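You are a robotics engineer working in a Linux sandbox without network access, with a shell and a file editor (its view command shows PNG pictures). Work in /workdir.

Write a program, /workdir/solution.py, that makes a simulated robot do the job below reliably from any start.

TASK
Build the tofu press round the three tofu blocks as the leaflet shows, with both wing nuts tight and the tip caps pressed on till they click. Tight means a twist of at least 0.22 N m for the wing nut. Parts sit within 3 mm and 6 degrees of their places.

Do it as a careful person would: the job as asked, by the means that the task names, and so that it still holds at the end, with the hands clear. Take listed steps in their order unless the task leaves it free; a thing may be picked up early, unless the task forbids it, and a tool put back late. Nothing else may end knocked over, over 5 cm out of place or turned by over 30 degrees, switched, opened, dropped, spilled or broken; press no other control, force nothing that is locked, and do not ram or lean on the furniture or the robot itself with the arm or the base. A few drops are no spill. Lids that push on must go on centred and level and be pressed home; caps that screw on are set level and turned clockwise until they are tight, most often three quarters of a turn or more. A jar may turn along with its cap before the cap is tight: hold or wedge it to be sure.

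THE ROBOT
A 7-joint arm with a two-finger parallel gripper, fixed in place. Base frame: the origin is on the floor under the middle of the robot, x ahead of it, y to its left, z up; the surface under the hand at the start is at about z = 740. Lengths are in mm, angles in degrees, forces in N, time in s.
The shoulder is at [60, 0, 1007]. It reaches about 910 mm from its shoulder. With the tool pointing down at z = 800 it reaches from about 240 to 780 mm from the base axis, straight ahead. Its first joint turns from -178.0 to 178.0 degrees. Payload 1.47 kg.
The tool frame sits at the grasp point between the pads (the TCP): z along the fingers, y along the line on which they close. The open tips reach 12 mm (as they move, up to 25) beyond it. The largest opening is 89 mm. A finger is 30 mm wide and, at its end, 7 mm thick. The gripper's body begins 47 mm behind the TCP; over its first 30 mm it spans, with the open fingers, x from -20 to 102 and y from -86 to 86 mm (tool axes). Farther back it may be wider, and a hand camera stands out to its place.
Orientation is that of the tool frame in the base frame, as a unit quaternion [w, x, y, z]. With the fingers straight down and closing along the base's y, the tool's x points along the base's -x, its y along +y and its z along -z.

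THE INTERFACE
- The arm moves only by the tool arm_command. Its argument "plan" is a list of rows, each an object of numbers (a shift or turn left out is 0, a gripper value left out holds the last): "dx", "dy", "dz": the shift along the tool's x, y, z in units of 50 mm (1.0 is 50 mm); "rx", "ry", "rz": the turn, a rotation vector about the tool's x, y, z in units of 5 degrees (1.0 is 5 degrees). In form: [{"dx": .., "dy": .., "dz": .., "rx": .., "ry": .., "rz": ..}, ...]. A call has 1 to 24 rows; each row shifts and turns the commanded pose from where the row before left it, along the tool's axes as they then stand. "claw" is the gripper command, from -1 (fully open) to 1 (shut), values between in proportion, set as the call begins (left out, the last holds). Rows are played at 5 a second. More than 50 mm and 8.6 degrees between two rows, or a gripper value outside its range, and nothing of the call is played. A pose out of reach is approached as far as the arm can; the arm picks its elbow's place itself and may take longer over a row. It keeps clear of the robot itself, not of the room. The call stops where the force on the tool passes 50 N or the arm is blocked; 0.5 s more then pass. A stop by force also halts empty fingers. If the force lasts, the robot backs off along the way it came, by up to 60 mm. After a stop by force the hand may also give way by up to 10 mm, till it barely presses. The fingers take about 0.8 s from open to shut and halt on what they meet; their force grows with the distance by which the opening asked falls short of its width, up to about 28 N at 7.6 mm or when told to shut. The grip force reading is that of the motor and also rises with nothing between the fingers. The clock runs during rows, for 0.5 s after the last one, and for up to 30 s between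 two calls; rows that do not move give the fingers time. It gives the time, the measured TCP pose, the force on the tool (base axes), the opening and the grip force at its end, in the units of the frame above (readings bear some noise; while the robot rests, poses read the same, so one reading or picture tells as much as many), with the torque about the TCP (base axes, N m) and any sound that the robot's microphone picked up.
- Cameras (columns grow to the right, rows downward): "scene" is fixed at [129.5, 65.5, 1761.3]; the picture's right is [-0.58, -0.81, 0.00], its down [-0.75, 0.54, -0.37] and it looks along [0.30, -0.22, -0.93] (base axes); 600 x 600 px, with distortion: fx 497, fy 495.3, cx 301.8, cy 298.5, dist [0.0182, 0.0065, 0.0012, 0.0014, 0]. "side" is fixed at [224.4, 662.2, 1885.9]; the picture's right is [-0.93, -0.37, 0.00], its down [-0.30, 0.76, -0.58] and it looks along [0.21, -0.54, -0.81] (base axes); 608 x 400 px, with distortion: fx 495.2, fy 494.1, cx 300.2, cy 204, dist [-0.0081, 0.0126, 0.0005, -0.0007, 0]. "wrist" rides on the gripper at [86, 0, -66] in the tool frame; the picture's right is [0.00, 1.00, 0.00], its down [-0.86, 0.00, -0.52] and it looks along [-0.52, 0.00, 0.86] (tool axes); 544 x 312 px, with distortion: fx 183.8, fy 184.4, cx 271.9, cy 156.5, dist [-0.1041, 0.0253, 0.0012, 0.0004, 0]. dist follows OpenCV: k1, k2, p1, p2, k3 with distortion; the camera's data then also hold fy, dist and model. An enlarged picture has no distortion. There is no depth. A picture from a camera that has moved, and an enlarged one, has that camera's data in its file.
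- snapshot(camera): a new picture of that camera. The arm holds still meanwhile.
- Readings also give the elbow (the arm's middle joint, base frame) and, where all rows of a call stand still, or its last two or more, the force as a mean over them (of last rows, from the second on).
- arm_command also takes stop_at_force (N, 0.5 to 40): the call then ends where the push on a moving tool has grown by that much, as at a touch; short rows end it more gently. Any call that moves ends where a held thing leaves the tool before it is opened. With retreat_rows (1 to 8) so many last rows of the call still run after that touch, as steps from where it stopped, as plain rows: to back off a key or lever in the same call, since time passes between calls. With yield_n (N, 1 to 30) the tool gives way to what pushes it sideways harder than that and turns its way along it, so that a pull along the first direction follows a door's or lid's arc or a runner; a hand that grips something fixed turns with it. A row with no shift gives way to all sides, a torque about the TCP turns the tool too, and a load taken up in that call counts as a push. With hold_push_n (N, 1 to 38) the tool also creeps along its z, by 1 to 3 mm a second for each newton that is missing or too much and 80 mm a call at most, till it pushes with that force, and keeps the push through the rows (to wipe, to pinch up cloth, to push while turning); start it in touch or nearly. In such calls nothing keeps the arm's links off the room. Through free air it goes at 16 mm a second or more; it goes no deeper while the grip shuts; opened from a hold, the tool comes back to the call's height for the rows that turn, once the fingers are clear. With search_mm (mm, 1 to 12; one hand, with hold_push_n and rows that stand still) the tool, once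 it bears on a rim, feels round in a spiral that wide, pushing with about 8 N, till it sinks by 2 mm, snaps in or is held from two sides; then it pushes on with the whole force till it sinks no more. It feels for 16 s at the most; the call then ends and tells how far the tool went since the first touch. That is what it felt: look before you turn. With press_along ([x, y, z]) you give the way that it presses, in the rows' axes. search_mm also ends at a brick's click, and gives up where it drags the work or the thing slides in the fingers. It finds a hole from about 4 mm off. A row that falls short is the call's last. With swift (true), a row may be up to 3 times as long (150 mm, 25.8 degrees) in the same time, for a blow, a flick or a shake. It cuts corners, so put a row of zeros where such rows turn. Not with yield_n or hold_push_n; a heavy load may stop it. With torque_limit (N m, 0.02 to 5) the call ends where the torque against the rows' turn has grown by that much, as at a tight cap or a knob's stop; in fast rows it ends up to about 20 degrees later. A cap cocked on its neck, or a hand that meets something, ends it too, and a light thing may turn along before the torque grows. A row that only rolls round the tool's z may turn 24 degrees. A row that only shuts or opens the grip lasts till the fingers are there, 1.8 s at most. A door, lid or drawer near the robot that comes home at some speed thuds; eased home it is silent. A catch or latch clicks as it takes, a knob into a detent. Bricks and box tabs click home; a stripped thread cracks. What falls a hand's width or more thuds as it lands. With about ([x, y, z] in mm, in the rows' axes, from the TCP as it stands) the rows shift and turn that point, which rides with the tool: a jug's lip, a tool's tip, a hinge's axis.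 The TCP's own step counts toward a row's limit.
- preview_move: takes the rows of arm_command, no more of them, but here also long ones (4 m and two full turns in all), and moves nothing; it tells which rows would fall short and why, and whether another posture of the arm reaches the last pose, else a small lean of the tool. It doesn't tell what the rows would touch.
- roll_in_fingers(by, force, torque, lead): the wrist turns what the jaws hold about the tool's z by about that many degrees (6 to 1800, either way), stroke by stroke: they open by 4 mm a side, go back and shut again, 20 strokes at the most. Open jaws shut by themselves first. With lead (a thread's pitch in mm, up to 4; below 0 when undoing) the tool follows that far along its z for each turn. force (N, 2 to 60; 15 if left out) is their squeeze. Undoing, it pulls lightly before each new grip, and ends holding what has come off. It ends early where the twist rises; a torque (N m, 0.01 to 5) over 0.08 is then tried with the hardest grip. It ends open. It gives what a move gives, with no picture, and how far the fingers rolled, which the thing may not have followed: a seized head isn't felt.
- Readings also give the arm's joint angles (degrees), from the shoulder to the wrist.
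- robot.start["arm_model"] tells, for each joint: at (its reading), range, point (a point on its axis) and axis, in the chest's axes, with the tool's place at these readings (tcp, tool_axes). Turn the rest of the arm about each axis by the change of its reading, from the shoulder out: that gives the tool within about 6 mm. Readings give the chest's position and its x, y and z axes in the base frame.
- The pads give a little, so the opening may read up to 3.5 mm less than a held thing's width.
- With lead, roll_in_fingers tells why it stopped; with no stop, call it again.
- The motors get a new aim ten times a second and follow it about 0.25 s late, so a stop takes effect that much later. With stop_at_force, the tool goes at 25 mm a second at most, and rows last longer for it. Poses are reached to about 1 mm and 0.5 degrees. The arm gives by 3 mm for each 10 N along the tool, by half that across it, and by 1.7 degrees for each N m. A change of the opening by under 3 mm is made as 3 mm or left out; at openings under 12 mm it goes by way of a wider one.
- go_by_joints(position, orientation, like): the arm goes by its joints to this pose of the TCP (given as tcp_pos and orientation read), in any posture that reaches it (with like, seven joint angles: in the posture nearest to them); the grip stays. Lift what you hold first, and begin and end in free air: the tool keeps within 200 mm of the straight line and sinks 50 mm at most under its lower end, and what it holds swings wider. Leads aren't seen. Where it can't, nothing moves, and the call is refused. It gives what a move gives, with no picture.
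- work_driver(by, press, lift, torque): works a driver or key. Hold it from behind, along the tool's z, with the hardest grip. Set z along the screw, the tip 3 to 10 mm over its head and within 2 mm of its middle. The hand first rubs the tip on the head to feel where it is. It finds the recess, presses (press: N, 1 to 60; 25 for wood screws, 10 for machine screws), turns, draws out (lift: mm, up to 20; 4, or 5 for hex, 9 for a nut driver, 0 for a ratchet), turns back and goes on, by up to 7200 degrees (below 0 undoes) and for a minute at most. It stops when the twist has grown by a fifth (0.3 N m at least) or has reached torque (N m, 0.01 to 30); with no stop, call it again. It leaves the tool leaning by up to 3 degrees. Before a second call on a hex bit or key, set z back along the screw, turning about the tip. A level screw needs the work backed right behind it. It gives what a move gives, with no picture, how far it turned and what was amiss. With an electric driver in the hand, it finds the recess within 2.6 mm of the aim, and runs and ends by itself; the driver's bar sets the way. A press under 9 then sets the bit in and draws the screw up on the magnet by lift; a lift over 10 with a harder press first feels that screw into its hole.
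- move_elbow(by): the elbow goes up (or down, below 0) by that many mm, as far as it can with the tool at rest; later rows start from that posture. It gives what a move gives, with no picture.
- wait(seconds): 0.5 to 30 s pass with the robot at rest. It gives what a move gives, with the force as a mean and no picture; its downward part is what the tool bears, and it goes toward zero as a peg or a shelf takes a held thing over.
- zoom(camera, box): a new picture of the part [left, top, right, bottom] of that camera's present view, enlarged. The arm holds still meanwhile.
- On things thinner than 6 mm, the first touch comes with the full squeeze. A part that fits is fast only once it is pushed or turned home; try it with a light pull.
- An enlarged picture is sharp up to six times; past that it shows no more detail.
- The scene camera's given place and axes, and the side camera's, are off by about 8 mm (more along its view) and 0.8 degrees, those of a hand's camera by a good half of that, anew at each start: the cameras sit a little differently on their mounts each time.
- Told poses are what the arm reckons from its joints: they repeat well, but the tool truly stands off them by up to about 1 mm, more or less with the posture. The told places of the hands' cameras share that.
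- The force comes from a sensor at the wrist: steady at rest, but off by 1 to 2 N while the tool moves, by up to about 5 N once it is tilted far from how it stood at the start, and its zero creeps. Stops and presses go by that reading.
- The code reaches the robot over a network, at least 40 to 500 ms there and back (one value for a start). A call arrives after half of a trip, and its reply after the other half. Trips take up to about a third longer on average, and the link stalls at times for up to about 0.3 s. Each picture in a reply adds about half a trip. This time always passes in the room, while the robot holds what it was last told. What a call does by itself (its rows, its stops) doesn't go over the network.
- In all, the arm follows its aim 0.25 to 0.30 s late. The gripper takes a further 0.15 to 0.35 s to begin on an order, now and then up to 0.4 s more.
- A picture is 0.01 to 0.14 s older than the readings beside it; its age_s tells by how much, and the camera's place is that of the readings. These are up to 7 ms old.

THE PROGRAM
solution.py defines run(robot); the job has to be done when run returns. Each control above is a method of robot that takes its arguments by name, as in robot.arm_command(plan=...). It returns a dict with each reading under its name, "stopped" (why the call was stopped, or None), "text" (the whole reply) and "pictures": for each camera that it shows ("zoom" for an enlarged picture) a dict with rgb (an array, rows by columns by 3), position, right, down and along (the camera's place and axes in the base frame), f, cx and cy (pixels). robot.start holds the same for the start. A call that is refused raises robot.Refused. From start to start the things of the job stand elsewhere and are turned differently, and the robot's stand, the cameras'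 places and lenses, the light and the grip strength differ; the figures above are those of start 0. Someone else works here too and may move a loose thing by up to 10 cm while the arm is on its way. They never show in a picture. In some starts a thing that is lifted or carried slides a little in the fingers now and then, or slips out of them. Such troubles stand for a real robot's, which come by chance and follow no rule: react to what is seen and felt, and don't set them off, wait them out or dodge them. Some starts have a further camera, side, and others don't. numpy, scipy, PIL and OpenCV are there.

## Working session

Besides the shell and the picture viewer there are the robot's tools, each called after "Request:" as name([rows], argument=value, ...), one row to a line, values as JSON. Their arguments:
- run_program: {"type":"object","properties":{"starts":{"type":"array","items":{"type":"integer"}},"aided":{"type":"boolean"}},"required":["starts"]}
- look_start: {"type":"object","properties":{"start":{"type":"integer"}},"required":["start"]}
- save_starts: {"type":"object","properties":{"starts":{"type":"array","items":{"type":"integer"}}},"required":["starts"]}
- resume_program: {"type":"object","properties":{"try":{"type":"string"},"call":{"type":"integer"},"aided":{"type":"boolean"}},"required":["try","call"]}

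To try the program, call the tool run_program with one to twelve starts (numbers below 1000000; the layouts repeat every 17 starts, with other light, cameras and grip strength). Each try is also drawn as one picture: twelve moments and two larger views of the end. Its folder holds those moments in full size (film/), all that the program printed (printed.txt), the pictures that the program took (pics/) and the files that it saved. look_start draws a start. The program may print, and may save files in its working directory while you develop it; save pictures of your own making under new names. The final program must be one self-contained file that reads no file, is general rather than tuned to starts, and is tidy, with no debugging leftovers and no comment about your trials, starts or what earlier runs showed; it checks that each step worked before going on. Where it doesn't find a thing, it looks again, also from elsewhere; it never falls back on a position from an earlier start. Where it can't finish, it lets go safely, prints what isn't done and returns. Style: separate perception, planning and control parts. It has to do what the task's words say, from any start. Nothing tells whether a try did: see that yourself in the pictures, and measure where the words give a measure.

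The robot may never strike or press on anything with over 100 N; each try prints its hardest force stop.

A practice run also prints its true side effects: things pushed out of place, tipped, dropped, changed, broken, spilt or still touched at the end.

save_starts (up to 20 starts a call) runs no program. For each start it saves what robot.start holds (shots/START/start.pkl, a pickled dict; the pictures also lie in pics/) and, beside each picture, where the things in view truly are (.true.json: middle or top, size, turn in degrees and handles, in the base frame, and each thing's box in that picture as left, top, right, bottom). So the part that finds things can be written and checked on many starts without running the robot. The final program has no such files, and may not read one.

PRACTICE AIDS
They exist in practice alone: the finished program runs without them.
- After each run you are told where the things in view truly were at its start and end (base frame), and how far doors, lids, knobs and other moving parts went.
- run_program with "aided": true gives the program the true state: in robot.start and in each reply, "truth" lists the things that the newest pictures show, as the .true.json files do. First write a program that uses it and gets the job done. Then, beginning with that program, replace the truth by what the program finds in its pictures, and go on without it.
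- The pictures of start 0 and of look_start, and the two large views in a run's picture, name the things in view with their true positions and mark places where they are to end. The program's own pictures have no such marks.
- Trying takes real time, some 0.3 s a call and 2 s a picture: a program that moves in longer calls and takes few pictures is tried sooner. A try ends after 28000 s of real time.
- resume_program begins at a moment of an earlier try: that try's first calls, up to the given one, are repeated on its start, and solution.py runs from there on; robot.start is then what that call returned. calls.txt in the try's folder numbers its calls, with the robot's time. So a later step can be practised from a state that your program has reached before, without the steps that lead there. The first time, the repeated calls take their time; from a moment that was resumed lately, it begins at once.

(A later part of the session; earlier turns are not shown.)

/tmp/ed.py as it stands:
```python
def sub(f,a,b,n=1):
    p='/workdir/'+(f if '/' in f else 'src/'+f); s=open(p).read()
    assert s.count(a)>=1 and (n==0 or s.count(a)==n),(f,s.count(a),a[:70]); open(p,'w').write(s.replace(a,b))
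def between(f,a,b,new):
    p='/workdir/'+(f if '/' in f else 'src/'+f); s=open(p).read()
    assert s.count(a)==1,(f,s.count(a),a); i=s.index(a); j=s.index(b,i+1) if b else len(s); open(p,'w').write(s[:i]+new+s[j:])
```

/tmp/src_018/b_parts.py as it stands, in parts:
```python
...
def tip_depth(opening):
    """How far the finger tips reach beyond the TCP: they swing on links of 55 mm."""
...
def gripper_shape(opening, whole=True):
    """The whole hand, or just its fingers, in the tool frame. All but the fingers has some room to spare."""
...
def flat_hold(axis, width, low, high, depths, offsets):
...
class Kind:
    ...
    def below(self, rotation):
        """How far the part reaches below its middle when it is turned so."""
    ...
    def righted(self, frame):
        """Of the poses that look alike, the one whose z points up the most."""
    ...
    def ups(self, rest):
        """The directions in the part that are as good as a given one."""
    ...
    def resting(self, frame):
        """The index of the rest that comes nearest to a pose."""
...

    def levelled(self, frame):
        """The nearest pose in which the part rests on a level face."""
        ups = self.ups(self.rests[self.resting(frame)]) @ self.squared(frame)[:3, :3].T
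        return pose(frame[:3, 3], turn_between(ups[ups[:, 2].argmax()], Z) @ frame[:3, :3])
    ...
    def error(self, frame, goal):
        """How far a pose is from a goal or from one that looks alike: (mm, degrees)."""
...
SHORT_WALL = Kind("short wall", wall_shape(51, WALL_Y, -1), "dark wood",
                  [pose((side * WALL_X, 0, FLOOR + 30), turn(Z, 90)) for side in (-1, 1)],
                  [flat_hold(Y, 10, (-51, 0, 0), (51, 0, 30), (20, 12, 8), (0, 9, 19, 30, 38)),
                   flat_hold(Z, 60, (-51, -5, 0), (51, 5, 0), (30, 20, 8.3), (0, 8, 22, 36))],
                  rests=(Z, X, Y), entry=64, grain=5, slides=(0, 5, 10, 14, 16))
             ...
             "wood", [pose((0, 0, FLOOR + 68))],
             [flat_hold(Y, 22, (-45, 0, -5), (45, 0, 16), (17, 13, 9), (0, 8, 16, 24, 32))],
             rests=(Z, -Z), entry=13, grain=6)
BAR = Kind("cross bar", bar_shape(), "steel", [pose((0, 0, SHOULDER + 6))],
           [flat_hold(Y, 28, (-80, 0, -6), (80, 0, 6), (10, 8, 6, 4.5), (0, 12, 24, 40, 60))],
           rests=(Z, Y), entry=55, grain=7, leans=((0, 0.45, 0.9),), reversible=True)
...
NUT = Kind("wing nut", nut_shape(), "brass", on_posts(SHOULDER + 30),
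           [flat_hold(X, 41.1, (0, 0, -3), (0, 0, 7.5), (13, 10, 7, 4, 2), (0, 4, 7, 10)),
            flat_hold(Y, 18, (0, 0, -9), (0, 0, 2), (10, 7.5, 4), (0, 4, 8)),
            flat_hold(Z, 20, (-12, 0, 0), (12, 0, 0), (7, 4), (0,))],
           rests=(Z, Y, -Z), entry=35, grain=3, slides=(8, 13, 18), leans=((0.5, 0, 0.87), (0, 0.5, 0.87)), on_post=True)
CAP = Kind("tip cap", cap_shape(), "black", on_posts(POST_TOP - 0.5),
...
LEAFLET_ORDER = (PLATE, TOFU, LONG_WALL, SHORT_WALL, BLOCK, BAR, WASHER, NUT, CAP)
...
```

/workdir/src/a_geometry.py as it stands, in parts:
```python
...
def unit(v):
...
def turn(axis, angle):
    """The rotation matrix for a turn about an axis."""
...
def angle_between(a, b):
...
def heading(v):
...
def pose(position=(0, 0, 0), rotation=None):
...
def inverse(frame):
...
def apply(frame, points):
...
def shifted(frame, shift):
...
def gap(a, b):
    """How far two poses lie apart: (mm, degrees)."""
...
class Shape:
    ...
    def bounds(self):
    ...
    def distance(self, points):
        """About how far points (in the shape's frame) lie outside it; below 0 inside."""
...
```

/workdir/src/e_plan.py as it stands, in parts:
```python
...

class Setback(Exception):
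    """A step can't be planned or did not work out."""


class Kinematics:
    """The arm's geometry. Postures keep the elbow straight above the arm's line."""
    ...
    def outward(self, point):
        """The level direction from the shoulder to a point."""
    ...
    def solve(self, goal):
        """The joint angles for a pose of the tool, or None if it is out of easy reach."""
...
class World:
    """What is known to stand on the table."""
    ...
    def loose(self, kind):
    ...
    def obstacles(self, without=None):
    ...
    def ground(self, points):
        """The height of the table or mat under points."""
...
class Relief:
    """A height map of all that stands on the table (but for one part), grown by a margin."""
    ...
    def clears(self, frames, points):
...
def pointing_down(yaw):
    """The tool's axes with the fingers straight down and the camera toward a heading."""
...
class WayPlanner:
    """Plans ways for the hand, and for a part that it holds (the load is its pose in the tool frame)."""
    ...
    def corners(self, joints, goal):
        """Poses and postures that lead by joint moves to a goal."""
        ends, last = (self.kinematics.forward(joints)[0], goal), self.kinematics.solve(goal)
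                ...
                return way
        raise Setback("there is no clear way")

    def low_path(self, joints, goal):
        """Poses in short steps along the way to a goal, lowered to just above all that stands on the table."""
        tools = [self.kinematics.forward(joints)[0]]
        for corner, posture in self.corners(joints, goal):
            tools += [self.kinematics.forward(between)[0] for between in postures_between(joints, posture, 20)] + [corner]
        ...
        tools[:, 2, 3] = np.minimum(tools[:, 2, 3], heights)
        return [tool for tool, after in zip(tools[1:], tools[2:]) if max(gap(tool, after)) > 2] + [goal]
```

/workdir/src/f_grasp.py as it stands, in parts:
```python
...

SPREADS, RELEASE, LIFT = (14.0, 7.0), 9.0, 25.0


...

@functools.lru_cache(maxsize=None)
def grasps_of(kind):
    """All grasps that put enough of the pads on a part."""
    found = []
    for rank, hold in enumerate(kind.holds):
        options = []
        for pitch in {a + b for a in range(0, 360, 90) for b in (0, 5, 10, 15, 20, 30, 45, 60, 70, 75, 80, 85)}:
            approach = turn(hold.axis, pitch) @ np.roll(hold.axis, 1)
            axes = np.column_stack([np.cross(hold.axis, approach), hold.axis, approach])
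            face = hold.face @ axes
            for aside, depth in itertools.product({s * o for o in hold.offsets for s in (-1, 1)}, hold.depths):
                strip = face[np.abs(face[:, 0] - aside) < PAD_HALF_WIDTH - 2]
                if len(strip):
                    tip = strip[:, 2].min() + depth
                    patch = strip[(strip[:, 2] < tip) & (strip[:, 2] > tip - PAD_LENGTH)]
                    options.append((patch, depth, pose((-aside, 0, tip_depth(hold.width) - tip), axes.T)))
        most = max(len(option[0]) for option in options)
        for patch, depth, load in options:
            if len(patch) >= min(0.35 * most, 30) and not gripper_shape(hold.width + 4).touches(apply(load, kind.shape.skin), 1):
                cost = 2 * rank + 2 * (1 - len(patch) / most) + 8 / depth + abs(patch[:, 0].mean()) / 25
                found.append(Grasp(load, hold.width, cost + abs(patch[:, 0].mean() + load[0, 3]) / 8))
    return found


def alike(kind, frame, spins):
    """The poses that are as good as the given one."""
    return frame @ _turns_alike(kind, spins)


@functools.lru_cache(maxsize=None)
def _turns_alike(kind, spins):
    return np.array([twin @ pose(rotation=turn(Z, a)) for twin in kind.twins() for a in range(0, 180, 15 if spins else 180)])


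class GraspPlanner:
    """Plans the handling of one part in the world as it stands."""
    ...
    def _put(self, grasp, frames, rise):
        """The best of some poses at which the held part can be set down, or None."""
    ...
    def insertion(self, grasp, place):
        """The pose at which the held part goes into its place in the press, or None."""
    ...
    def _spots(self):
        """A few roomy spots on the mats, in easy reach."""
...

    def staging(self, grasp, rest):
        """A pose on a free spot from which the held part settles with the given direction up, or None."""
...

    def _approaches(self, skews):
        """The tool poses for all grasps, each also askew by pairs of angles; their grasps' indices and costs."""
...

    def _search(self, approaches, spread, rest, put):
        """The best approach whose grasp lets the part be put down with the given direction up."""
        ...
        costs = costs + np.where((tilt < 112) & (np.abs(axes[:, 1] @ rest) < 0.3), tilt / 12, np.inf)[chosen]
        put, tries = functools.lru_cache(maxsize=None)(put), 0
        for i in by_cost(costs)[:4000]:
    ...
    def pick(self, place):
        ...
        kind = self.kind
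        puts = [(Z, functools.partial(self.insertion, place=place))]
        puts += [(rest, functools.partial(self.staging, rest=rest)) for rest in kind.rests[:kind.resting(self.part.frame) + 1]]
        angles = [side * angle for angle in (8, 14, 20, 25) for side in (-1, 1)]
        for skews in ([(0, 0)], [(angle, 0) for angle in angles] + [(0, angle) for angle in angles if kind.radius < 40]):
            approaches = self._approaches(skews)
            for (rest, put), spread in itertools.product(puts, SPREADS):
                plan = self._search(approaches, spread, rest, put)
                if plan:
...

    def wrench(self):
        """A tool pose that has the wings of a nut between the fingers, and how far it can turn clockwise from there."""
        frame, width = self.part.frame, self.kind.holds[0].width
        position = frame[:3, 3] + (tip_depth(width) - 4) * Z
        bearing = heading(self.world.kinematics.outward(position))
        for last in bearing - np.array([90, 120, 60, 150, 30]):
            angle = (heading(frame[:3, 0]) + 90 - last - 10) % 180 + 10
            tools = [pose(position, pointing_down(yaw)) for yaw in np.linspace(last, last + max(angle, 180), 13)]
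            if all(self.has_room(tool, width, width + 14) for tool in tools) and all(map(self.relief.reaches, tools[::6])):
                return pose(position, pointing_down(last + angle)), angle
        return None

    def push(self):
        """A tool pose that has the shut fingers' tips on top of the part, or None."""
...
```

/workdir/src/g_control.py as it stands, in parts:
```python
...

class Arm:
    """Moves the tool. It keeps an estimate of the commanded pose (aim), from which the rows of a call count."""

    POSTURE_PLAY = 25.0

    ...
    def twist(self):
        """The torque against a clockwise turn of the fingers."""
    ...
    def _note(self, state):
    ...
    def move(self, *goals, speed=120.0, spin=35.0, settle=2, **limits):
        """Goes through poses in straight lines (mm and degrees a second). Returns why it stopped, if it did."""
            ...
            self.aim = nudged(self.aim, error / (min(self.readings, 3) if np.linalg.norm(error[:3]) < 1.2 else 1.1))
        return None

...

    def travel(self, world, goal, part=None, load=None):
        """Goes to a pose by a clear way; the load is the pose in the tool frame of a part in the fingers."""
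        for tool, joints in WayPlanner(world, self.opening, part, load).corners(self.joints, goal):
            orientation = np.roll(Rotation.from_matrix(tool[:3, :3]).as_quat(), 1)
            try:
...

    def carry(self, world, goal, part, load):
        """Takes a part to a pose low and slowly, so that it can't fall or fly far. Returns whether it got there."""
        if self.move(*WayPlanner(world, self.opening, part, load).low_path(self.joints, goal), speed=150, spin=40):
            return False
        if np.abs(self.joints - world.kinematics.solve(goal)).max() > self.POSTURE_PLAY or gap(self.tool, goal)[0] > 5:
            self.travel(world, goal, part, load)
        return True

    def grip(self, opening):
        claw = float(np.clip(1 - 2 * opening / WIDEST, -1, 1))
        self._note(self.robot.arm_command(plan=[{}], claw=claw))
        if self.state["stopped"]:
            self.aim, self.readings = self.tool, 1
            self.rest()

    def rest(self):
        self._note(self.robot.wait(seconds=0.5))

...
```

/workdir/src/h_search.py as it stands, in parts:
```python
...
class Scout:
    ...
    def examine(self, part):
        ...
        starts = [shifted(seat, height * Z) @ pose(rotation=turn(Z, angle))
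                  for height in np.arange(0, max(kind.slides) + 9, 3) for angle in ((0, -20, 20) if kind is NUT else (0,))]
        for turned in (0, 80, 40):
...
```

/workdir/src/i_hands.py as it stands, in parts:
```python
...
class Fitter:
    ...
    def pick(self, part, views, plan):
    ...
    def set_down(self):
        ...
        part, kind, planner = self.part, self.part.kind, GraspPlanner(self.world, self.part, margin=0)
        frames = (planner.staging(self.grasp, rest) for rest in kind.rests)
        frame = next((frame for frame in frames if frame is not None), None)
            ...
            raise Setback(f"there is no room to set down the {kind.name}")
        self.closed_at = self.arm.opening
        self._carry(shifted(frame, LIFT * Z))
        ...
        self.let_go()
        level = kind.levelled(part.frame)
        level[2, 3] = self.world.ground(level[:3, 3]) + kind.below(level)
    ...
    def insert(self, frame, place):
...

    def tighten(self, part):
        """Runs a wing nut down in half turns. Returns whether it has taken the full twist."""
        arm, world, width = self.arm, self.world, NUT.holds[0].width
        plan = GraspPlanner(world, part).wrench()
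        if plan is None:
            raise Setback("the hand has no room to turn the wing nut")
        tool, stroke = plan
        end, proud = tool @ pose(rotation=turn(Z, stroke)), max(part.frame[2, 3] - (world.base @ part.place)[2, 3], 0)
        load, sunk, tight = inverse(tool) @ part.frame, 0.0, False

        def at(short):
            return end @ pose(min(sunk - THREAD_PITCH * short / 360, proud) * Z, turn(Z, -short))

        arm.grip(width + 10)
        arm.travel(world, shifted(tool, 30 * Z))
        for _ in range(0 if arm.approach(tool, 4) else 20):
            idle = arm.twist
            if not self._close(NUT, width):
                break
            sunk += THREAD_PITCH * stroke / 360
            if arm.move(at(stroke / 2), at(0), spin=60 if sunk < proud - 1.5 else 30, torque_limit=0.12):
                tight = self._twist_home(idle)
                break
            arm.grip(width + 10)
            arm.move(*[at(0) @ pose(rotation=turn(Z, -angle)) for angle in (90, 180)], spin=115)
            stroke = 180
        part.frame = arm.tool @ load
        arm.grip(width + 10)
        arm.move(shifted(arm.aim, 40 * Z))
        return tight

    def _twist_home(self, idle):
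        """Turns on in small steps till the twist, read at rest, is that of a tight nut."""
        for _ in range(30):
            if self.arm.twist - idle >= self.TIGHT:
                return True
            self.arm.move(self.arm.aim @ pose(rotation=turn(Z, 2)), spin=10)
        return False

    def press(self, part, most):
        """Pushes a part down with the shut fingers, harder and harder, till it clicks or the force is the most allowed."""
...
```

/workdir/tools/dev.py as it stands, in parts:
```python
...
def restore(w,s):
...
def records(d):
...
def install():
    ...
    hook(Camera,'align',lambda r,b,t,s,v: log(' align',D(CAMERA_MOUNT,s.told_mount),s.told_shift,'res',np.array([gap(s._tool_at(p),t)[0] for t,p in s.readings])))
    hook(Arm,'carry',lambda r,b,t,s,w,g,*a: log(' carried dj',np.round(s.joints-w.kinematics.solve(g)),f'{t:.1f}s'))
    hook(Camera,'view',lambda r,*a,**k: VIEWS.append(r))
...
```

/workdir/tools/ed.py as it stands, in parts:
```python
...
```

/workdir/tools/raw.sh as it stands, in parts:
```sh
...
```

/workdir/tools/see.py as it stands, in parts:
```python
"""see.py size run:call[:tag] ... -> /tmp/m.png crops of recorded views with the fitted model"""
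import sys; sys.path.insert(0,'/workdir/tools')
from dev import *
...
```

```bash
cd /workdir && cat > /tmp/e3.py <<'E'
import sys; sys.path.insert(0,'/workdir/tools')
from ed import *
between('g_control.py','    def travel(','            orientation = np.roll(','''    def _way(self, planner, goal):
        """A clear way to a pose. Where there is none from here, the hand first rises."""
        for _ in range(4):
            way = planner.corners(self.joints, goal)
            if way:
                return way
            if planner.kinematics.solve(goal) is None or self.aim[2, 3] > planner.world.table + 300:
                break
            self.move(shifted(self.aim, 50 * Z), speed=25, stop_at_force=8)
        raise Setback("there is no clear way")

    def travel(self, world, goal, part=None, load=None):
        """Goes to a pose by joint moves; the load is the pose in the tool frame of a part in the fingers."""
        for tool, joints in self._way(WayPlanner(world, self.opening, part, load), goal):
''')
between('g_control.py','    def carry(','    def grip(','''    def carry(self, world, goal, part, load):
        """Takes a part to a pose low and slowly, so that it can't fall or fly far. Returns whether it got there.

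        Only where the wrist has to stretch out on the way does it go by joint moves.
        """
        planner = WayPlanner(world, self.opening, part, load)
        way = self._way(planner, goal)
        if min(self.joints[5], *(joints[5] for _, joints in way)) > self.BENT_WRIST:
            if self.move(*planner.low_path(self.joints, way), speed=150, spin=40):
                return False
            if abs(self.joints[2]) > 12:
                self._note(self.robot.move_elbow(by=100))
        if gap(self.tool, goal)[0] > 5:
            self.travel(world, goal, part, load)
        return True

''')
sub('g_control.py','POSTURE_PLAY = 25.0','BENT_WRIST = 22.0')
sub('e_plan.py','''class Setback(Exception):
    """A step can't be planned or did not work out."""


''','')
sub('g_control.py','class Arm:','''class Setback(Exception):
    """A step did not work out."""


class Arm:''')
sub('e_plan.py','        raise Setback("there is no clear way")','        return None')
sub('e_plan.py','that lead by joint moves to a goal."""','that lead by joint moves to a goal, or None."""')
sub('e_plan.py','''    def low_path(self, joints, goal):
        """Poses in short steps along the way to a goal, lowered''','''    def low_path(self, joints, way):
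        """Poses in short steps along a way, lowered''')
sub('e_plan.py','in self.corners(joints, goal):','in way:')
sub('e_plan.py','> 2] + [goal]','> 2] + [tools[-1]]')
sub('f_grasp.py','SPREADS, RELEASE, LIFT = (14.0, 7.0), 9.0, 25.0','SPREADS, RELEASE, LIFT = (14.0, 7.0), 9.0, 25.0\nFORK, FORK_PLAY = 12.5, 15.0')
between('f_grasp.py','    def wrench(','    def push(','''    def wrench(self):
        """A tool pose with the fingers as a fork over the wings of a nut, and how far it can turn clockwise from there."""
        frame = self.part.frame
        position = frame[:3, 3] + (tip_depth(FORK) + 4.5) * Z
        bearing = heading(self.world.kinematics.outward(position))
        for last in bearing - np.array([100, 130, 70, 160, 40]):
            angle = (heading(frame[:3, 0]) - last - 20) % 180 + 20
            tools = [pose(position, pointing_down(yaw)) for yaw in np.linspace(last, last + 200, 13)]
            if all(self.relief.clears(tool, gripper_shape(FORK).corners) for tool in tools) and all(map(self.relief.reaches, tools[::6])):
                return pose(position, pointing_down(last + angle)), angle
        return None

''')
between('i_hands.py','    def tighten(','    def press(','''    def tighten(self, part):
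        """Runs a wing nut down in half turns, pushing on its wings. Returns whether it has taken the full twist."""
        arm, world = self.arm, self.world
        plan = GraspPlanner(world, part).wrench()
        if plan is None:
            raise Setback("the hand has no room to turn the wing nut")
        tool, stroke = plan
        end, proud = tool @ pose(rotation=turn(Z, stroke)), max(part.frame[2, 3] - (world.base @ part.place)[2, 3], 0)
        load, sunk, tight = inverse(tool) @ part.frame, THREAD_PITCH * stroke / 360, False

        def at(short):
            return end @ pose(min(sunk - THREAD_PITCH * short / 360, proud) * Z, turn(Z, -short))

        arm.grip(FORK)
        arm.travel(world, shifted(tool, 30 * Z))
        arm.rest()
        idle = [arm.twist]
        for _ in range(20):
            if arm.move(at(stroke), speed=20, stop_at_force=5):
                break
            idle.append(arm.twist)
            seated = arm.move(at(stroke / 2), at(0), spin=60 if sunk < proud - 1.5 else 25, torque_limit=0.12)
            tight = bool(seated) and self._twist_home(np.median(idle))
            back = arm.aim @ pose(rotation=turn(Z, -FORK_PLAY))
            part.frame = back @ load
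            arm.move(back, shifted(back, 9 * Z), speed=45)
            if seated:
                break
            arm.move(*[arm.aim @ pose(rotation=turn(Z, -angle)) for angle in (90, 180)], spin=115)
            stroke, sunk = 180 + FORK_PLAY, sunk + THREAD_PITCH / 2
        arm.move(shifted(arm.aim, 30 * Z))
        return tight

    def _twist_home(self, idle):
        """Turns on in small steps till the twist, read at rest, is that of a tight nut."""
        arm = self.arm
        for _ in range(30):
            arm.move(arm.aim @ pose(rotation=turn(Z, 1.5)), spin=10)
            if arm.twist - idle >= self.TIGHT:
                arm.rest()
                if arm.twist - idle >= self.TIGHT:
                    return True
        return False

''')
sub('h_search.py',"for angle in ((0, -20, 20) if kind is NUT else (0,))]","for angle in range(0, 180, 20 if kind is NUT else 180)]")
sub('tools/dev.py',"log(' carried dj',np.round(s.joints-w.kinematics.solve(g)),f'{t:.1f}s')","log(' carried',r,np.round(s.joints))")
E
python /tmp/e3.py; grep "== wing" runs/021_start112/log.txt; cat > solution.py <<'E'
import sys; sys.path.insert(0,'/workdir/tools')
import dev
def run(robot): dev.main(robot, dev.resumed('021_start112', CALL))
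E
c=$(grep "== wing" runs/021_start112/log.txt | head -1 | sed 's/.*call \([0-9]*\).*/\1/'); sed -i "s/CALL/$c/" solution.py
```

```text
== wing nut [-98.   0.] call 601 cpu 96
```

Request:
resume_program(try="021_start112", call=601)

```text
start 112: the program ran to its end; ended at 1551 s after 337 calls; force stops 0; side effects: none; picture: runs/022_start112/film.png
truly, at the start (base frame, mm): tofu press base middle [533.0, -24.0, 815.0], turned 31.0 degrees; drain plate middle [488.0, -255.0, 755.0], turned -90.0 degrees; tofu block middle [627.0, -211.0, 768.0], turned 79.0 degrees; tofu block middle [545.0, -464.0, 761.0], turned -93.0 degrees; tofu block middle [663.0, -387.0, 761.0], turned 112.0 degrees; long wall middle [537.0, 313.0, 780.0], turned -94.0 degrees; short wall middle [417.0, 320.0, 780.0], turned -94.0 degrees; long wall middle [597.0, 309.0, 780.0], turned -94.0 degrees; short wall middle [477.0, 317.0, 780.0], turned -94.0 degrees; press block middle [313.0, -453.0, 763.0], turned 151.0 degrees; cross bar middle [357.0, 324.0, 764.0], turned -94.0 degrees; nylon washer middle [316.0, -202.0, 754.0], turned -11.0 degrees; nylon washer middle [471.0, -407.0, 754.0], turned -115.0 degrees; wing nut middle [365.0, -312.0, 760.0], turned 154.0 degrees; tip cap middle [425.0, -198.0, 758.0], turned -1.0 degrees; wing nut middle [316.0, -346.0, 760.0], turned 94.0 degrees
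truly, at the end (base frame, mm): tofu press base middle [533.0, -24.0, 815.0], turned 31.0 degrees; drain plate middle [533.0, -24.0, 761.0], turned 31.0 degrees; tofu block middle [533.0, -24.0, 787.0], turned 31.0 degrees; tofu block middle [505.0, -42.0, 787.0], turned 31.0 degrees; tofu block middle [561.0, -7.0, 787.0], turned 31.0 degrees; long wall middle [550.0, -53.0, 786.0], turned -149.0 degrees; short wall middle [482.0, -55.0, 786.0], turned 121.0 degrees; long wall middle [515.0, 5.0, 786.0], turned -149.0 degrees; short wall middle [582.0, 6.0, 786.0], turned 121.0 degrees; press block middle [533.0, -24.0, 824.0], turned -149.0 degrees; cross bar middle [533.0, -25.0, 846.0], turned -149.0 degrees; nylon washer middle [449.0, -76.0, 856.0], turned 16.0 degrees; nylon washer middle [616.0, 27.0, 856.0], turned -74.0 degrees; wing nut middle [616.0, 27.0, 870.0], turned -99.0 degrees; tip cap middle [616.0, 27.0, 890.0], turned 36.0 degrees; wing nut middle [449.0, -75.0, 870.0], turned 67.0 degrees
real 874 cpu 14 calls 938
```

```bash
cd /workdir && cat > tools/tw.sh <<'E'
#!/bin/bash
# torque readings from each torque stop on
for r in /workdir/runs/$1*; do awk '/torque grew/{on=1} /^ tight/{print $2; on=0} on&&/^  #/{match($0,/ T-?[0-9.]+/); t=substr($0,RSTART+2,RLENGTH-2); printf "%s ",t}' $r/log.txt | sed 's/0\././g'; done | cut -c1-200
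E
chmod +x tools/tw.sh; tools/tw.sh 022; tools/sum.sh 022_start112 | grep -v held | cut -c1-90; n=$(grep -m1 "torque grew" runs/022_start112/log.txt | sed 's/ *#\([0-9]*\).*/\1/'); tools/raw.sh 022_start112 $((n-5)) $((n+8)) | cut -c1-90
```

```text
.06 .1 .21 .26 .29 .3 .32 .3 .34 .32 .0 -.01 True
.18 .22 .25 .27 .29 .3 .28 .32 .3 -.01 -.01 True
 == nut [-98. 0.] call 601 cpu 1
606 inspect nut 0.62 (315.7 -346.0 759.9 y93.5 t0.0) moved 0.4
606 plan nut (315.7 -346.0 778.2 y3.5 t0.0v) load[0. 0. 18.05] w41.1 open55
619 carried True [-31. -12. 19. 136. 5. 55. -2.]
629 feel nut h0.0 calls 3 at [-98.32 0.57 138.] aim [-97.91 0.09 138.]
637 examine nut 0.67 d[0.11 0.07 7.13] a0.1
708 tight True
714 examine nut 0.66 d[0.05 0.44 -0.29] a0.2
714 == nut [98. 0.] call 715 cpu 6
721 inspect nut 0.61 (364.7 -311.8 759.7 y154.0 t0.0) moved 0.7
721 plan nut (364.7 -311.8 778.2 y-116.0 t0.0v) load[0. 0. 18.05] w41.1 open55
735 carried True [-22. 21. 29. 100. -11. 62. 9.]
744 feel nut h0.3 calls 1 at [98.08 -0.36 138.31] aim [97.66 -0.11 138.]
752 examine nut 0.67 d[-0.05 -0.15 7.22] a0.3
819 tight True
825 examine nut 0.66 d[-0.24 0.03 -0.06] a0.4
825 == tip cap [-98. 0.] call 826 cpu 11
833 inspect tip cap 0.69 (365.8 -210.6 757.7 y9.4 t0.0) moved 0.8
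833 plan tip cap (365.8 -210.6 778.4 y-32.7 t0.0v) load[0. 0. 20.29] w16 open30
845 carried True [-23. -11. 12. 136. 3. 55. 0.]
853 feel tip cap h-0.3 calls 1 at [-98.14 0.2 150.2] aim [-98.24 0.27 150.5]
861 examine tip cap 0.64 d[-0.26 0.05 0.65] a0.0
 #873 arm3 t1461 [448.1,-75.4,921.7] F[-4.28,0.29,14.32] T0.0 w0.0 g21.8 [heard=snap]
880 examine tip cap 0.63 d[-0.09 0.33 -0.55] a0.0
880 == tip cap [98. 0.] call 881 cpu 12
886 inspect tip cap 0.69 (424.6 -197.7 758.2 y2.6 t0.0) moved 0.3
886 plan tip cap (424.6 -197.7 778.4 y-34.9 t0.0v) load[0. 0. 20.29] w16 open30
899 carried True [-8. 19. 13. 100. -5. 62. 4.]
908 feel tip cap h0.1 calls 1 at [97.68 -0.05 150.6] aim [97.58 -0.12 150.5]
916 examine tip cap 0.59 d[-0.24 -0.21 0.4] a0.2
 #930 arm3 t1540 [616.0,26.4,921.7] F[-3.79,-0.08,14.66] T-0.01 w0.0 g21.7 [heard=snap]
937 examine tip cap 0.58 d[-0.16 -0.12 -0.49] a0.2
 #692 arm24 {torque_limit: 0.12} t1106 [449.0,-75.7,900.2] F[0.1,0.3,0.4] T0.03 w12.8 g1.0
 #693 arm18 {torque_limit: 0.12} t1110 [449.1,-75.6,899.9] F[-0.0,0.0,0.6] T0.06 w13.2 g1.
 #694 arm6 t1112 [448.6,-75.7,909.2] F[-0.1,0.1,0.5] T0.0 w12.0 g0.1 
 #695 arm10 t1115 [449.2,-75.5,908.8] F[-0.1,0.2,0.6] T0.0 w12.0 g0.1 
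 #696 arm5 {sf: 5} t1117 [449.3,-75.2,899.5] F[-0.0,0.1,0.5] T0.0 w12.0 g0.1 
 #697 arm24 {torque_limit: 0.12} t1118 [449.1,-75.3,899.7] F[-0.1,0.4,0.5] T0.06 w12.8 g1.
 #698 arm3 t1120 [449.1,-75.3,899.7] F[-0.0,0.3,0.6] T0.1 w13.5 g3.1 
 #699 arm3 t1122 [449.2,-75.2,899.6] F[0.0,0.2,0.5] T0.21 w10.5 g7.0 
 #700 arm3 t1123 [449.2,-75.1,899.6] F[-0.0,0.4,0.5] T0.26 w11.2 g8.2 
 #701 arm3 t1124 [449.2,-75.1,899.6] F[0.0,0.2,0.4] T0.29 w11.2 g8.9 
 #702 arm3 t1126 [449.2,-75.1,899.7] F[0.2,0.2,0.6] T0.3 w11.5 g10.0 
 #703 arm3 t1127 [449.2,-75.0,899.7] F[0.2,0.2,0.6] T0.32 w12.0 g10.7 
 #704 wai t1128 [449.2,-75.0,899.7] F[0.2,0.2,0.6] T0.3 w12.0 g10.0 
 #705 arm3 t1129 [449.2,-75.0,899.7] F[0.2,0.2,0.5] T0.34 w12.0 g10.8 
```

```bash
cd /workdir && tools/sum.sh 021_start113 385 600 | grep -v "held\|carried" | cut -c1-100; tools/sum.sh 021_start108 322 372 | grep -v "held\|carried" | cut -c1-100;  tools/raw.sh 021_start109 516 521 | cut -c1-100
```

```text
394 SETBACK the long wall has slipped
410 find long wall (548.3 259.3 767.0 y-92.8 t90.0)0.71 6s
419 inspect long wall 0.71 (548.4 259.4 767.1 y-92.8 t90.0) moved 0.3
419 plan long wall (548.4 259.4 784.4 y-92.8 t0.0v) load[0. 0. 17.29] w60 open74
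444 SETBACK the long wall needs another grip
452 inspect long wall 0.60 (370.6 -372.4 825.5 y28.9 t90.0) moved 0.9
452 plan long wall (370.7 -394.3 885.3 y-89.9 t20.0v) load[0. 0. 63.79] w10 open24
474 SETBACK the long wall needs another grip
481 inspect long wall 0.08 (371.0 -374.9 782.5 y177.4 t0.0) moved 5.9
481 SETBACK the long wall has moved
496 find long wall (368.5 -335.8 762.4 y179.1 t89.0)0.69 6s
505 inspect long wall 0.70 (368.3 -335.4 763.0 y179.1 t88.8) moved 1.0
505 plan long wall (366.7 -335.7 780.2 y179.1 t5.5v) load[0. 0. 17.29] w60 open74
529 SETBACK the long wall needs another grip
537 inspect long wall 0.61 (370.9 -372.1 825.3 y15.5 t90.0) moved 1.4
537 plan long wall (371.1 -405.1 880.9 y-89.7 t45.0v) load[16. 0. 62.64] w10 open24
563 SETBACK the long wall needs another grip
569 inspect long wall 0.66 (550.5 -250.2 780.3 y150.7 t0.0) moved 2.8
569 plan long wall (550.5 -250.2 823.0 y-29.3 t0.0v) load[0. 0. 42.66] w10 open24
593 feel long wall h0.0 calls 2 at [0.07 33.7 50.] aim [-0.17 34.18 50.]
326 SETBACK the long wall has slipped
342 find long wall (203.2 623.5 780.1 y124.3 t0.0)0.55 7s
351 inspect long wall 0.55 (203.0 623.6 779.9 y124.1 t0.0) moved 0.4
351 plan long wall (194.1 636.9 822.7 y124.1 t0.0v) load[-16. 0. 42.66] w10 open24
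 #516 arm4 {sf: 4} t810 [692.6,47.7,793.6] F[-0.4,0.7,0.4] T0.01 w36.3 g0.0 
 #517 arm6 {sf: 4} t812 [692.0,48.6,787.5] F[-0.5,0.5,-0.1] T0.01 w36.3 g0.0 
 #518 arm1 {claw: 1.0} t814 [692.0,48.5,787.6] F[-0.4,0.5,0.0] T0.01 w22.0 g27.6 
 #519 arm5 t816 [692.2,48.3,812.9] F[-0.6,0.5,-0.0] T0.01 w0.0 g20.3 STOP row 5: left the tool 
 #520 arm3 {sf: 15} t817 [692.1,48.4,812.8] F[-0.6,0.6,-0.0] T-0.01 w0.0 g20.6 
 #521 wai t818 [692.1,48.4,812.8] F[-0.6,0.6,-0.0] T-0.01 w0.0 g20.6 
 SETBACK the press block has slipped
```

```bash
cd /workdir && cat > /tmp/e4.py <<'E'
import sys; sys.path.insert(0,'/workdir/tools')
from ed import *
sub('g_control.py','''            if abs(self.joints[2]) > 12:
                self._note(self.robot.move_elbow(by=100))
''','')
sub('f_grasp.py','def alike(kind, frame, spins):','''@functools.lru_cache(maxsize=None)
def stands_of(kind, rank):
    """For each way in which a part can lie in one of its rests: its rotation, its height and its foot's bounds."""
    stands = []
    for level in (turn_between(up, Z) for up in kind.ups(kind.rests[rank])):
        corners = kind.shape.corners @ level.T
        foot = corners[corners[:, 2] < corners[:, 2].min() + 1, :2]
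        stands.append((level, kind.below(level), np.maximum([-foot.min(0), foot.max(0)], 1)))
    return stands


@functools.lru_cache(maxsize=None)
def release_of(kind, grasp, rank):
    """The pose over a level face from which a held part settles most surely into one of its rests, and a cost.

    To keep the hand off the ground, the part may be let go tilted, short of tipping, or a little above it.
    """
    best, hand = (None, np.inf), apply(inverse(grasp.load), np.vstack([gripper_shape(grasp.width).corners, -185 * Z]))
    for level, height, foot in stands_of(kind, rank):
        closing, approach = grasp.load[1:3, :3] @ level.T
        axis = unit(np.cross(Z, approach)) if approach[2] > -0.999 else closing
        barrier = np.hypot(height, foot.min()) - height
        for share in (0, 0.15, 0.3, -0.3, 0.5, -0.5, 0.7, 0.88) if approach[2] < 0.6 else ():
            toward = np.cross(axis, Z)[:2] * np.copysign(1, share)
            tipping = np.arctan2((np.where(toward > 0, foot[1], foot[0]) / (np.abs(toward) + 1e-6)).min(), height)
            rotation = turn(axis, share * np.degrees(tipping)) @ level
            under = -hand @ rotation[2]
            middle = max(kind.below(rotation), under[:-1].max() + 1.5, under[-1] + Relief.WRIST_RADIUS + 12)
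            risk, tilt = (middle - height) / barrier, angle_between(rotation @ grasp.load[2, :3], -Z)
            if risk < 2.5 and middle < kind.below(rotation) + 4 and tilt / 12 + risk + 4 * share ** 2 < best[1]:
                best = pose(middle * Z, rotation), tilt / 12 + risk + 4 * share ** 2
    return best


def alike(kind, frame, spins):''')
between('f_grasp.py','    def staging(','    def _approaches(','''    def staging(self, grasp, rank):
        """A pose on a free spot from which the held part settles into one of its rests, or None."""
        frame = release_of(self.kind, grasp, rank)[0]
        if frame is None:
            return None
        return self._put(grasp, [pose(spot, turn(Z, yaw)) @ frame for spot in self._spots for yaw in range(0, 360, 30)], LIFT)

''')
between('f_grasp.py','    def _search(','        put, tries =','''    def _search(self, approaches, spread, rank, place):
        """The best approach whose grasp lets the part be set down in a rest or, with no rank given, be built in."""
        kind, grasps, (tools, chosen, costs) = self.kind, grasps_of(self.kind), approaches
        if rank is None:
            put, axes = functools.partial(self.insertion, place=place), np.array([grasp.load[:3, :3] for grasp in grasps])
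            tilt = np.degrees(np.arccos(np.clip(-axes[:, 2] @ kind.ups(Z).T, -1, 1))).min(1)
            costs = costs + np.where((tilt < 92) & (np.abs(axes[:, 1, 2]) < 0.3), tilt / 12, np.inf)[chosen]
        else:
            put = functools.partial(self.staging, rank=rank)
            costs = costs + np.array([release_of(kind, grasp, rank)[1] for grasp in grasps])[chosen]
''')
between('f_grasp.py','        puts = [(Z, functools','        angles = [','''        ranks = [None, *range(kind.resting(self.part.frame) + 1)]
''')
sub('f_grasp.py','''            for (rest, put), spread in itertools.product(puts, SPREADS):
                plan = self._search(approaches, spread, rest, put)''','''            for rank, spread in itertools.product(ranks, SPREADS):
                plan = self._search(approaches, spread, rank, place)''')
sub('i_hands.py','(planner.staging(self.grasp, rest) for rest in kind.rests)','(planner.staging(self.grasp, rank) for rank in range(len(kind.rests)))')
sub('b_parts.py','''(17, 13, 9), (0, 8, 16, 24, 32))],
             rests=(Z, -Z),''','''(17, 13, 9), (0, 8, 16, 24, 32)),
              flat_hold(Y, 56, (-52, 0, -16), (52, 0, -6), (30, 18, 9), (0, 11, 24, 38)),
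              flat_hold(Z, 10.5, (-52, 14, -10.75), (52, 28, -10.75), (13, 9), (0, 15, 30)),
              flat_hold(Z, 32, (-45, -11, 0), (45, 11, 0), (22, 14, 9), (0, 15, 30))],
             rests=(Z, (0, 0.785, -0.62), (0.951, 0, -0.31), -Z),''')
sub('f_grasp.py','pose((-aside, 0, tip_depth','pose((-aside, -face[0, 1], tip_depth')
sub('b_parts.py','''(10, 8, 6, 4.5), (0, 12, 24, 40, 60))],''','''(10, 8, 6, 4.5), (0, 12, 24, 40, 60)),
            flat_hold(Z, 12, (-80, -14, 0), (80, 14, 0), (16, 11, 7), (0, 12, 24, 40, 60))],''')
sub('b_parts.py','rests=(Z, Y, -Z), entry=35, grain=3, slides=(8, 13, 18), leans','rests=(Z, Y, (0, 0.74, -0.67), -Z), entry=35, grain=3, slides=(8, 13, 18),\n           leans')
E
python /tmp/e4.py; cat > tools/flip.py <<'E'
"""offline: every kind in every rest on a free spot; chain of plans"""
import sys; sys.path.insert(0,'/workdir/tools')
from dev import *
def world(run,kind,last=False):
    r=[r for r in records('/workdir/runs/'+run) if r['tag']=='step' and r['kind']==kind.name][-last]
    w=World(Kinematics(pickle.load(open(f'/workdir/runs/{run}/start.pkl','rb'))),740.); restore(w,r['state']); return w
def chain(w,part,place):
    kind=part.kind; txt=''
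    for hop in range(5):
        G=GraspPlanner(w,part); plan=G.pick(place)
        if plan is None: return txt+' NONE'
        T,g,_=plan; G=GraspPlanner(w,part,0); F=G.insertion(g,place); direct=F is not None
        if not direct: F=next(f for f in (G.staging(g,r) for r in range(len(kind.rests))) if f is not None)
        a,b=angle_between(T[:3,2],-Z),angle_between((F@inverse(g.load))[:3,2],-Z); sway=kind.error(T@g.load,part.frame)[1]
        txt+=f" (w{g.width:.0f} {a:.0f}>{b:.0f} x{-g.load[0,3]:.0f} c{g.cost:.1f}"+(f' sway{sway:.0f}' if sway>2 else '')
        if direct: return txt+')'
        L=kind.levelled(F); txt+=f' t{gap(L,F)[1]:.0f} d{F[2,3]-kind.below(F)-w.ground(F[:3,3]):.0f})r{kind.resting(L)}'
        L[2,3]=w.ground(L[:3,3])+kind.below(L); part.frame=kind.righted(L)
    return txt+' LOOP'
def one(a):
    run,name,i,roll,yaw=a; kind=KINDS[name]; w=world(run,kind); part=w.loose(kind)[0]; t0=time.process_time()
    R=turn(Z,yaw)@turn_between(kind.rests[i],Z)@turn(Z,roll); part.frame=pose(GraspPlanner(w,part)._spots[1]+kind.below(R)*Z,R)
    return f'{name[:7]} r{i} {roll} y{yaw}:'+chain(w,part,kind.places[0])+f' {time.process_time()-t0:.0f}s'
if __name__=='__main__':
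    import multiprocessing as mp
    jobs=[(sys.argv[1],k.name,i,roll,yaw) for k in LEAFLET_ORDER if len(sys.argv)<3 or k.name[:2] in sys.argv[2:] for i in range(1,len(k.rests)) for roll in ((0,20) if k is NUT and i==1 else (0,)) for yaw in (20,140)]
    for t in mp.Pool(2).imap(one,jobs): print(t)
E
time python tools/flip.py 021_start110
```

```text
tofu bl r1 0 y20: (w50 70>15 x4 c0.9 t5 d0)r0 (w50 10>10 x-0 c0.4) 3s
tofu bl r1 0 y140: (w50 60>25 x4 c1.0 t5 d0)r0 (w50 10>10 x-0 c0.4) 3s
tofu bl r2 0 y20: (w31 45>45 x6 c3.0) 0s
tofu bl r2 0 y140: (w31 75>15 x-0 c2.6) 0s
long wa r1 0 y20: (w10 90>0 x-0 c1.6) 0s
long wa r1 0 y140: (w10 15>75 x-0 c1.0 t0 d0)r0 (w10 0>0 x-0 c1.6) 1s
long wa r2 0 y20: (w60 15>75 x-8 c4.9 t0 d0)r1 (w10 90>0 x-0 c1.6) 3s
long wa r2 0 y140: NONE 7s
short w r1 0 y20: (w10 80>10 x9 c1.1) 0s
short w r1 0 y140: (w10 10>80 x9 c2.2) 0s
short w r2 0 y20: (w60 5>85 x-0 c4.0 t0 d0)r1 (w10 45>45 x-9 c2.0) 2s
short w r2 0 y140: NONE 5s
press b r1 0 y20: (w10 47>58 x-30 c6.9 t32 d0)r0 (w22 0>0 x-0 c0.5) 2s
press b r1 0 y140: (w10 38>48 x-0 c4.6 t42 d0)r0 (w22 0>0 x-0 c0.5) 0s
press b r2 0 y20: (w22 88>20 x-0 c1.3) 0s
press b r2 0 y140: (w22 13>73 x16 c2.3 t22 d0)r0 (w22 0>0 x-0 c0.5) 0s
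press b r3 0 y20: (w56 75>54 x-0 c2.5 t51 d0)r0 (w22 0>0 x-0 c0.5) 2s
press b r3 0 y140: (w56 60>69 x-11 c2.9 t51 d0)r0 (w22 0>0 x-0 c0.5) 0s
cross b r1 0 y20: (w12 0>43 x-0 c3.3 t43 d0)r1 (w12 0>43 x-0 c3.3 t43 d0)r1 (w12 0>43 x-0 c3.3 t43 d0)r1 (w12 0>43 x-0 c3.3 t43 d0)r1 (w12 0>43 x-0 c3.3 t43 d0)r1 LOOP 2s
cross b r1 0 y140: (w12 0>43 x-0 c3.3 t43 d0)r1 (w12 0>43 x-0 c3.3 t43 d0)r1 (w12 0>43 x-0 c3.3 t43 d0)r1 (w12 0>43 x-0 c3.3 t43 d0)r1 (w12 0>43 x-0 c3.3 t43 d0)r1 LOOP 2s
nylon w r1 0 y20: (w24 20>70 x-0 c1.4) 0s
nylon w r1 0 y140: (w24 20>70 x-0 c1.4) 0s
wing nu r1 0 y20: (w41 0>90 x4 c1.5) 0s
wing nu r1 0 y140: (w41 70>20 x10 c2.0) 0s
wing nu r1 20 y20: (w20 10>8 x-0 c5.1 t2 d0)r1 (w41 75>15 x10 c2.0) 4s
wing nu r1 20 y140: (w41 8>85 x-0 c2.4) 4s
wing nu r2 0 y20: (w41 22>74 x-0 c5.1 t36 d4)r0 (w41 0>0 x-0 c0.6) 0s
wing nu r2 0 y140: (w41 72>60 x10 c4.0) 0s
wing nu r3 0 y20: (w41 10>78 x10 c3.1 t2 d0)r1 (w41 0>90 x4 c1.5) 0s
wing nu r3 0 y140: (w41 10>78 x10 c3.1 t2 d0)r1 (w41 0>90 x4 c1.5) 0s
tip cap r1 0 y20: (w16 0>90 x-0 c1.3) 0s
tip cap r1 0 y140: (w16 0>90 x-0 c1.3) 0s
tip cap r2 0 y20: (w16 0>0 x-0 c1.1 t0 d0)r2 (w16 80>10 x10 c4.8 t0 d0)r1 (w16 0>90 x-0 c1.3) 5s
tip cap r2 0 y140: (w16 0>0 x-0 c1.1 t0 d0)r2 (w16 80>10 x10 c4.8 t0 d0)r1 (w16 0>90 x-0 c1.3) 5s
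real	0m28.452s
user	0m54.802s
sys	0m0.345s
```

```bash
cd /workdir && cat > /tmp/e5.py <<'E'
import sys; sys.path.insert(0,'/workdir/tools')
from ed import *
sub('f_grasp.py','np.hypot(height, foot.min()) - height','np.hypot(height, foot.min(0).max() if kind.on_post else foot.min()) - height')
sub('b_parts.py','''    def levelled(self, frame):
        """The nearest pose in which the part rests on a level face."""
        ups = self.ups(self.rests[self.resting(frame)]) @''','''    def levelled(self, frame, rank=None):
        """The nearest pose in which the part lies on a level face, in the rest with a given index or in any."""
        ups = self.ups(self.rests[self.resting(frame) if rank is None else rank]) @''')
between('i_hands.py','        frames = (planner.staging(','        self.closed_at = self.arm.opening','''        for rank in range(len(kind.rests)):
            frame = planner.staging(self.grasp, rank)
            if frame is not None:
                break
        else:
            raise Setback(f"there is no room to set down the {kind.name}")
''')
sub('i_hands.py','level = kind.levelled(part.frame)','level = kind.levelled(part.frame, rank)')
sub('tools/flip.py',"F=next(f for f in (G.staging(g,r) for r in range(len(kind.rests))) if f is not None)","F,rk=next(f for f in ((G.staging(g,r),r) for r in range(len(kind.rests))) if f[0] is not None)")
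sub('tools/flip.py',"L=kind.levelled(F);","L=kind.levelled(F,rk);")
E
python /tmp/e5.py; python tools/flip.py 021_start110 cr ti | grep -v "y140"; cat > /tmp/w.py <<'E'
import sys; sys.path.insert(0,'/workdir/tools')
from flip import *
kind=SHORT_WALL; w=world('021_start110',kind); part=w.loose(kind)[0]
R=turn(Z,140)@turn_between(Y,Z); part.frame=pose(GraspPlanner(w,part)._spots[1]+kind.below(R)*Z,R); print(P(part.frame))
for s,f in w.obstacles(part): 
    d=s.distance(apply(inverse(f)@part.frame,kind.shape.skin)).min()
    if d<40: print(nm(s),round(d,1))
E
python /tmp/w.py
```

```text
cross b r1 0 y20: (w12 0>43 x-0 c3.3 t47 d0)r0 (w28 0>0 x-0 c0.8) 2s
tip cap r1 0 y20: (w16 0>90 x-0 c1.3) 0s
tip cap r2 0 y20: (w16 60>9 x10 c2.9 t21 d0)r1 (w16 0>90 x-0 c1.3) 3s
(521.3 -429.9 754.4 y140.0 t90.0)
press block 39.4
mat -0.0
```

```bash
cd /workdir && cat > /tmp/e6.py <<'E'
import sys; sys.path.insert(0,'/workdir/tools')
from ed import *
between('f_grasp.py','        options = []\n','            face = hold.face @ axes','''        options, sides = [], (1, -1) if hold.axis is Z and not kind.reversible else (1,)
        for side, quarter, pitch in itertools.product(sides, range(4), (0, 5, 10, 15, 20, 30, 45, 60, 70, 75, 80, 85)):
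            approach = turn(hold.axis, 90 * quarter + pitch) @ np.roll(hold.axis, 1)
            axes = np.column_stack([side * np.cross(hold.axis, approach), side * hold.axis, approach])
''')
E
python /tmp/e6.py; python tools/flip.py 021_start110 lo sh | grep "r2";  python tools/flip.py 021_start108 lo sh pr | grep -v "wa r1\|w r1"
```

```text
long wa r2 0 y20: (w60 15>75 x-8 c4.9 t0 d0)r1 (w10 90>0 x-0 c1.6) 4s
long wa r2 0 y140: (w60 15>75 x-8 c4.9 t0 d0)r1 (w10 20>70 x-0 c1.0 t0 d0)r0 (w10 0>0 x-0 c1.6) 3s
short w r2 0 y20: (w60 5>85 x-0 c4.0 t0 d0)r1 (w10 45>45 x-9 c2.0) 4s
short w r2 0 y140: (w60 5>85 x-0 c4.0 t0 d0)r1 (w10 60>30 x-0 c1.5) 4s
long wa r2 0 y20: (w60 5>85 x-0 c4.1 t0 d0)r1 (w10 20>70 x-0 c1.0 t0 d0)r0 (w10 0>0 x-0 c1.6) 4s
long wa r2 0 y140: (w60 5>85 x-0 c4.1 t0 d0)r1 (w10 60>30 x-8 c2.9) 3s
short w r2 0 y20: (w60 5>85 x-0 c4.0 t0 d0)r1 (w10 15>75 x-0 c2.1) 4s
short w r2 0 y140: (w60 5>85 x-0 c4.0 t0 d0)r1 (w10 60>30 x-0 c1.5) 4s
press b r1 0 y20: (w10 38>48 x-0 c4.6 t42 d0)r0 (w22 0>0 x-0 c0.5) 2s
press b r1 0 y140: (w10 39>60 x-0 c5.1 t30 d0)r0 (w22 0>0 x-0 c0.5) 2s
press b r2 0 y20: (w22 63>45 x-16 c2.9) 0s
press b r2 0 y140: (w22 33>53 x-0 c1.6 t22 d0)r0 (w22 0>0 x-0 c0.5) 1s
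press b r3 0 y20: (w56 60>69 x-11 c2.9 t51 d0)r0 (w22 0>0 x-0 c0.5) 0s
press b r3 0 y140: (w56 60>56 x11 c5.0 t64 d0)r0 (w22 0>0 x-0 c0.5) 0s
```

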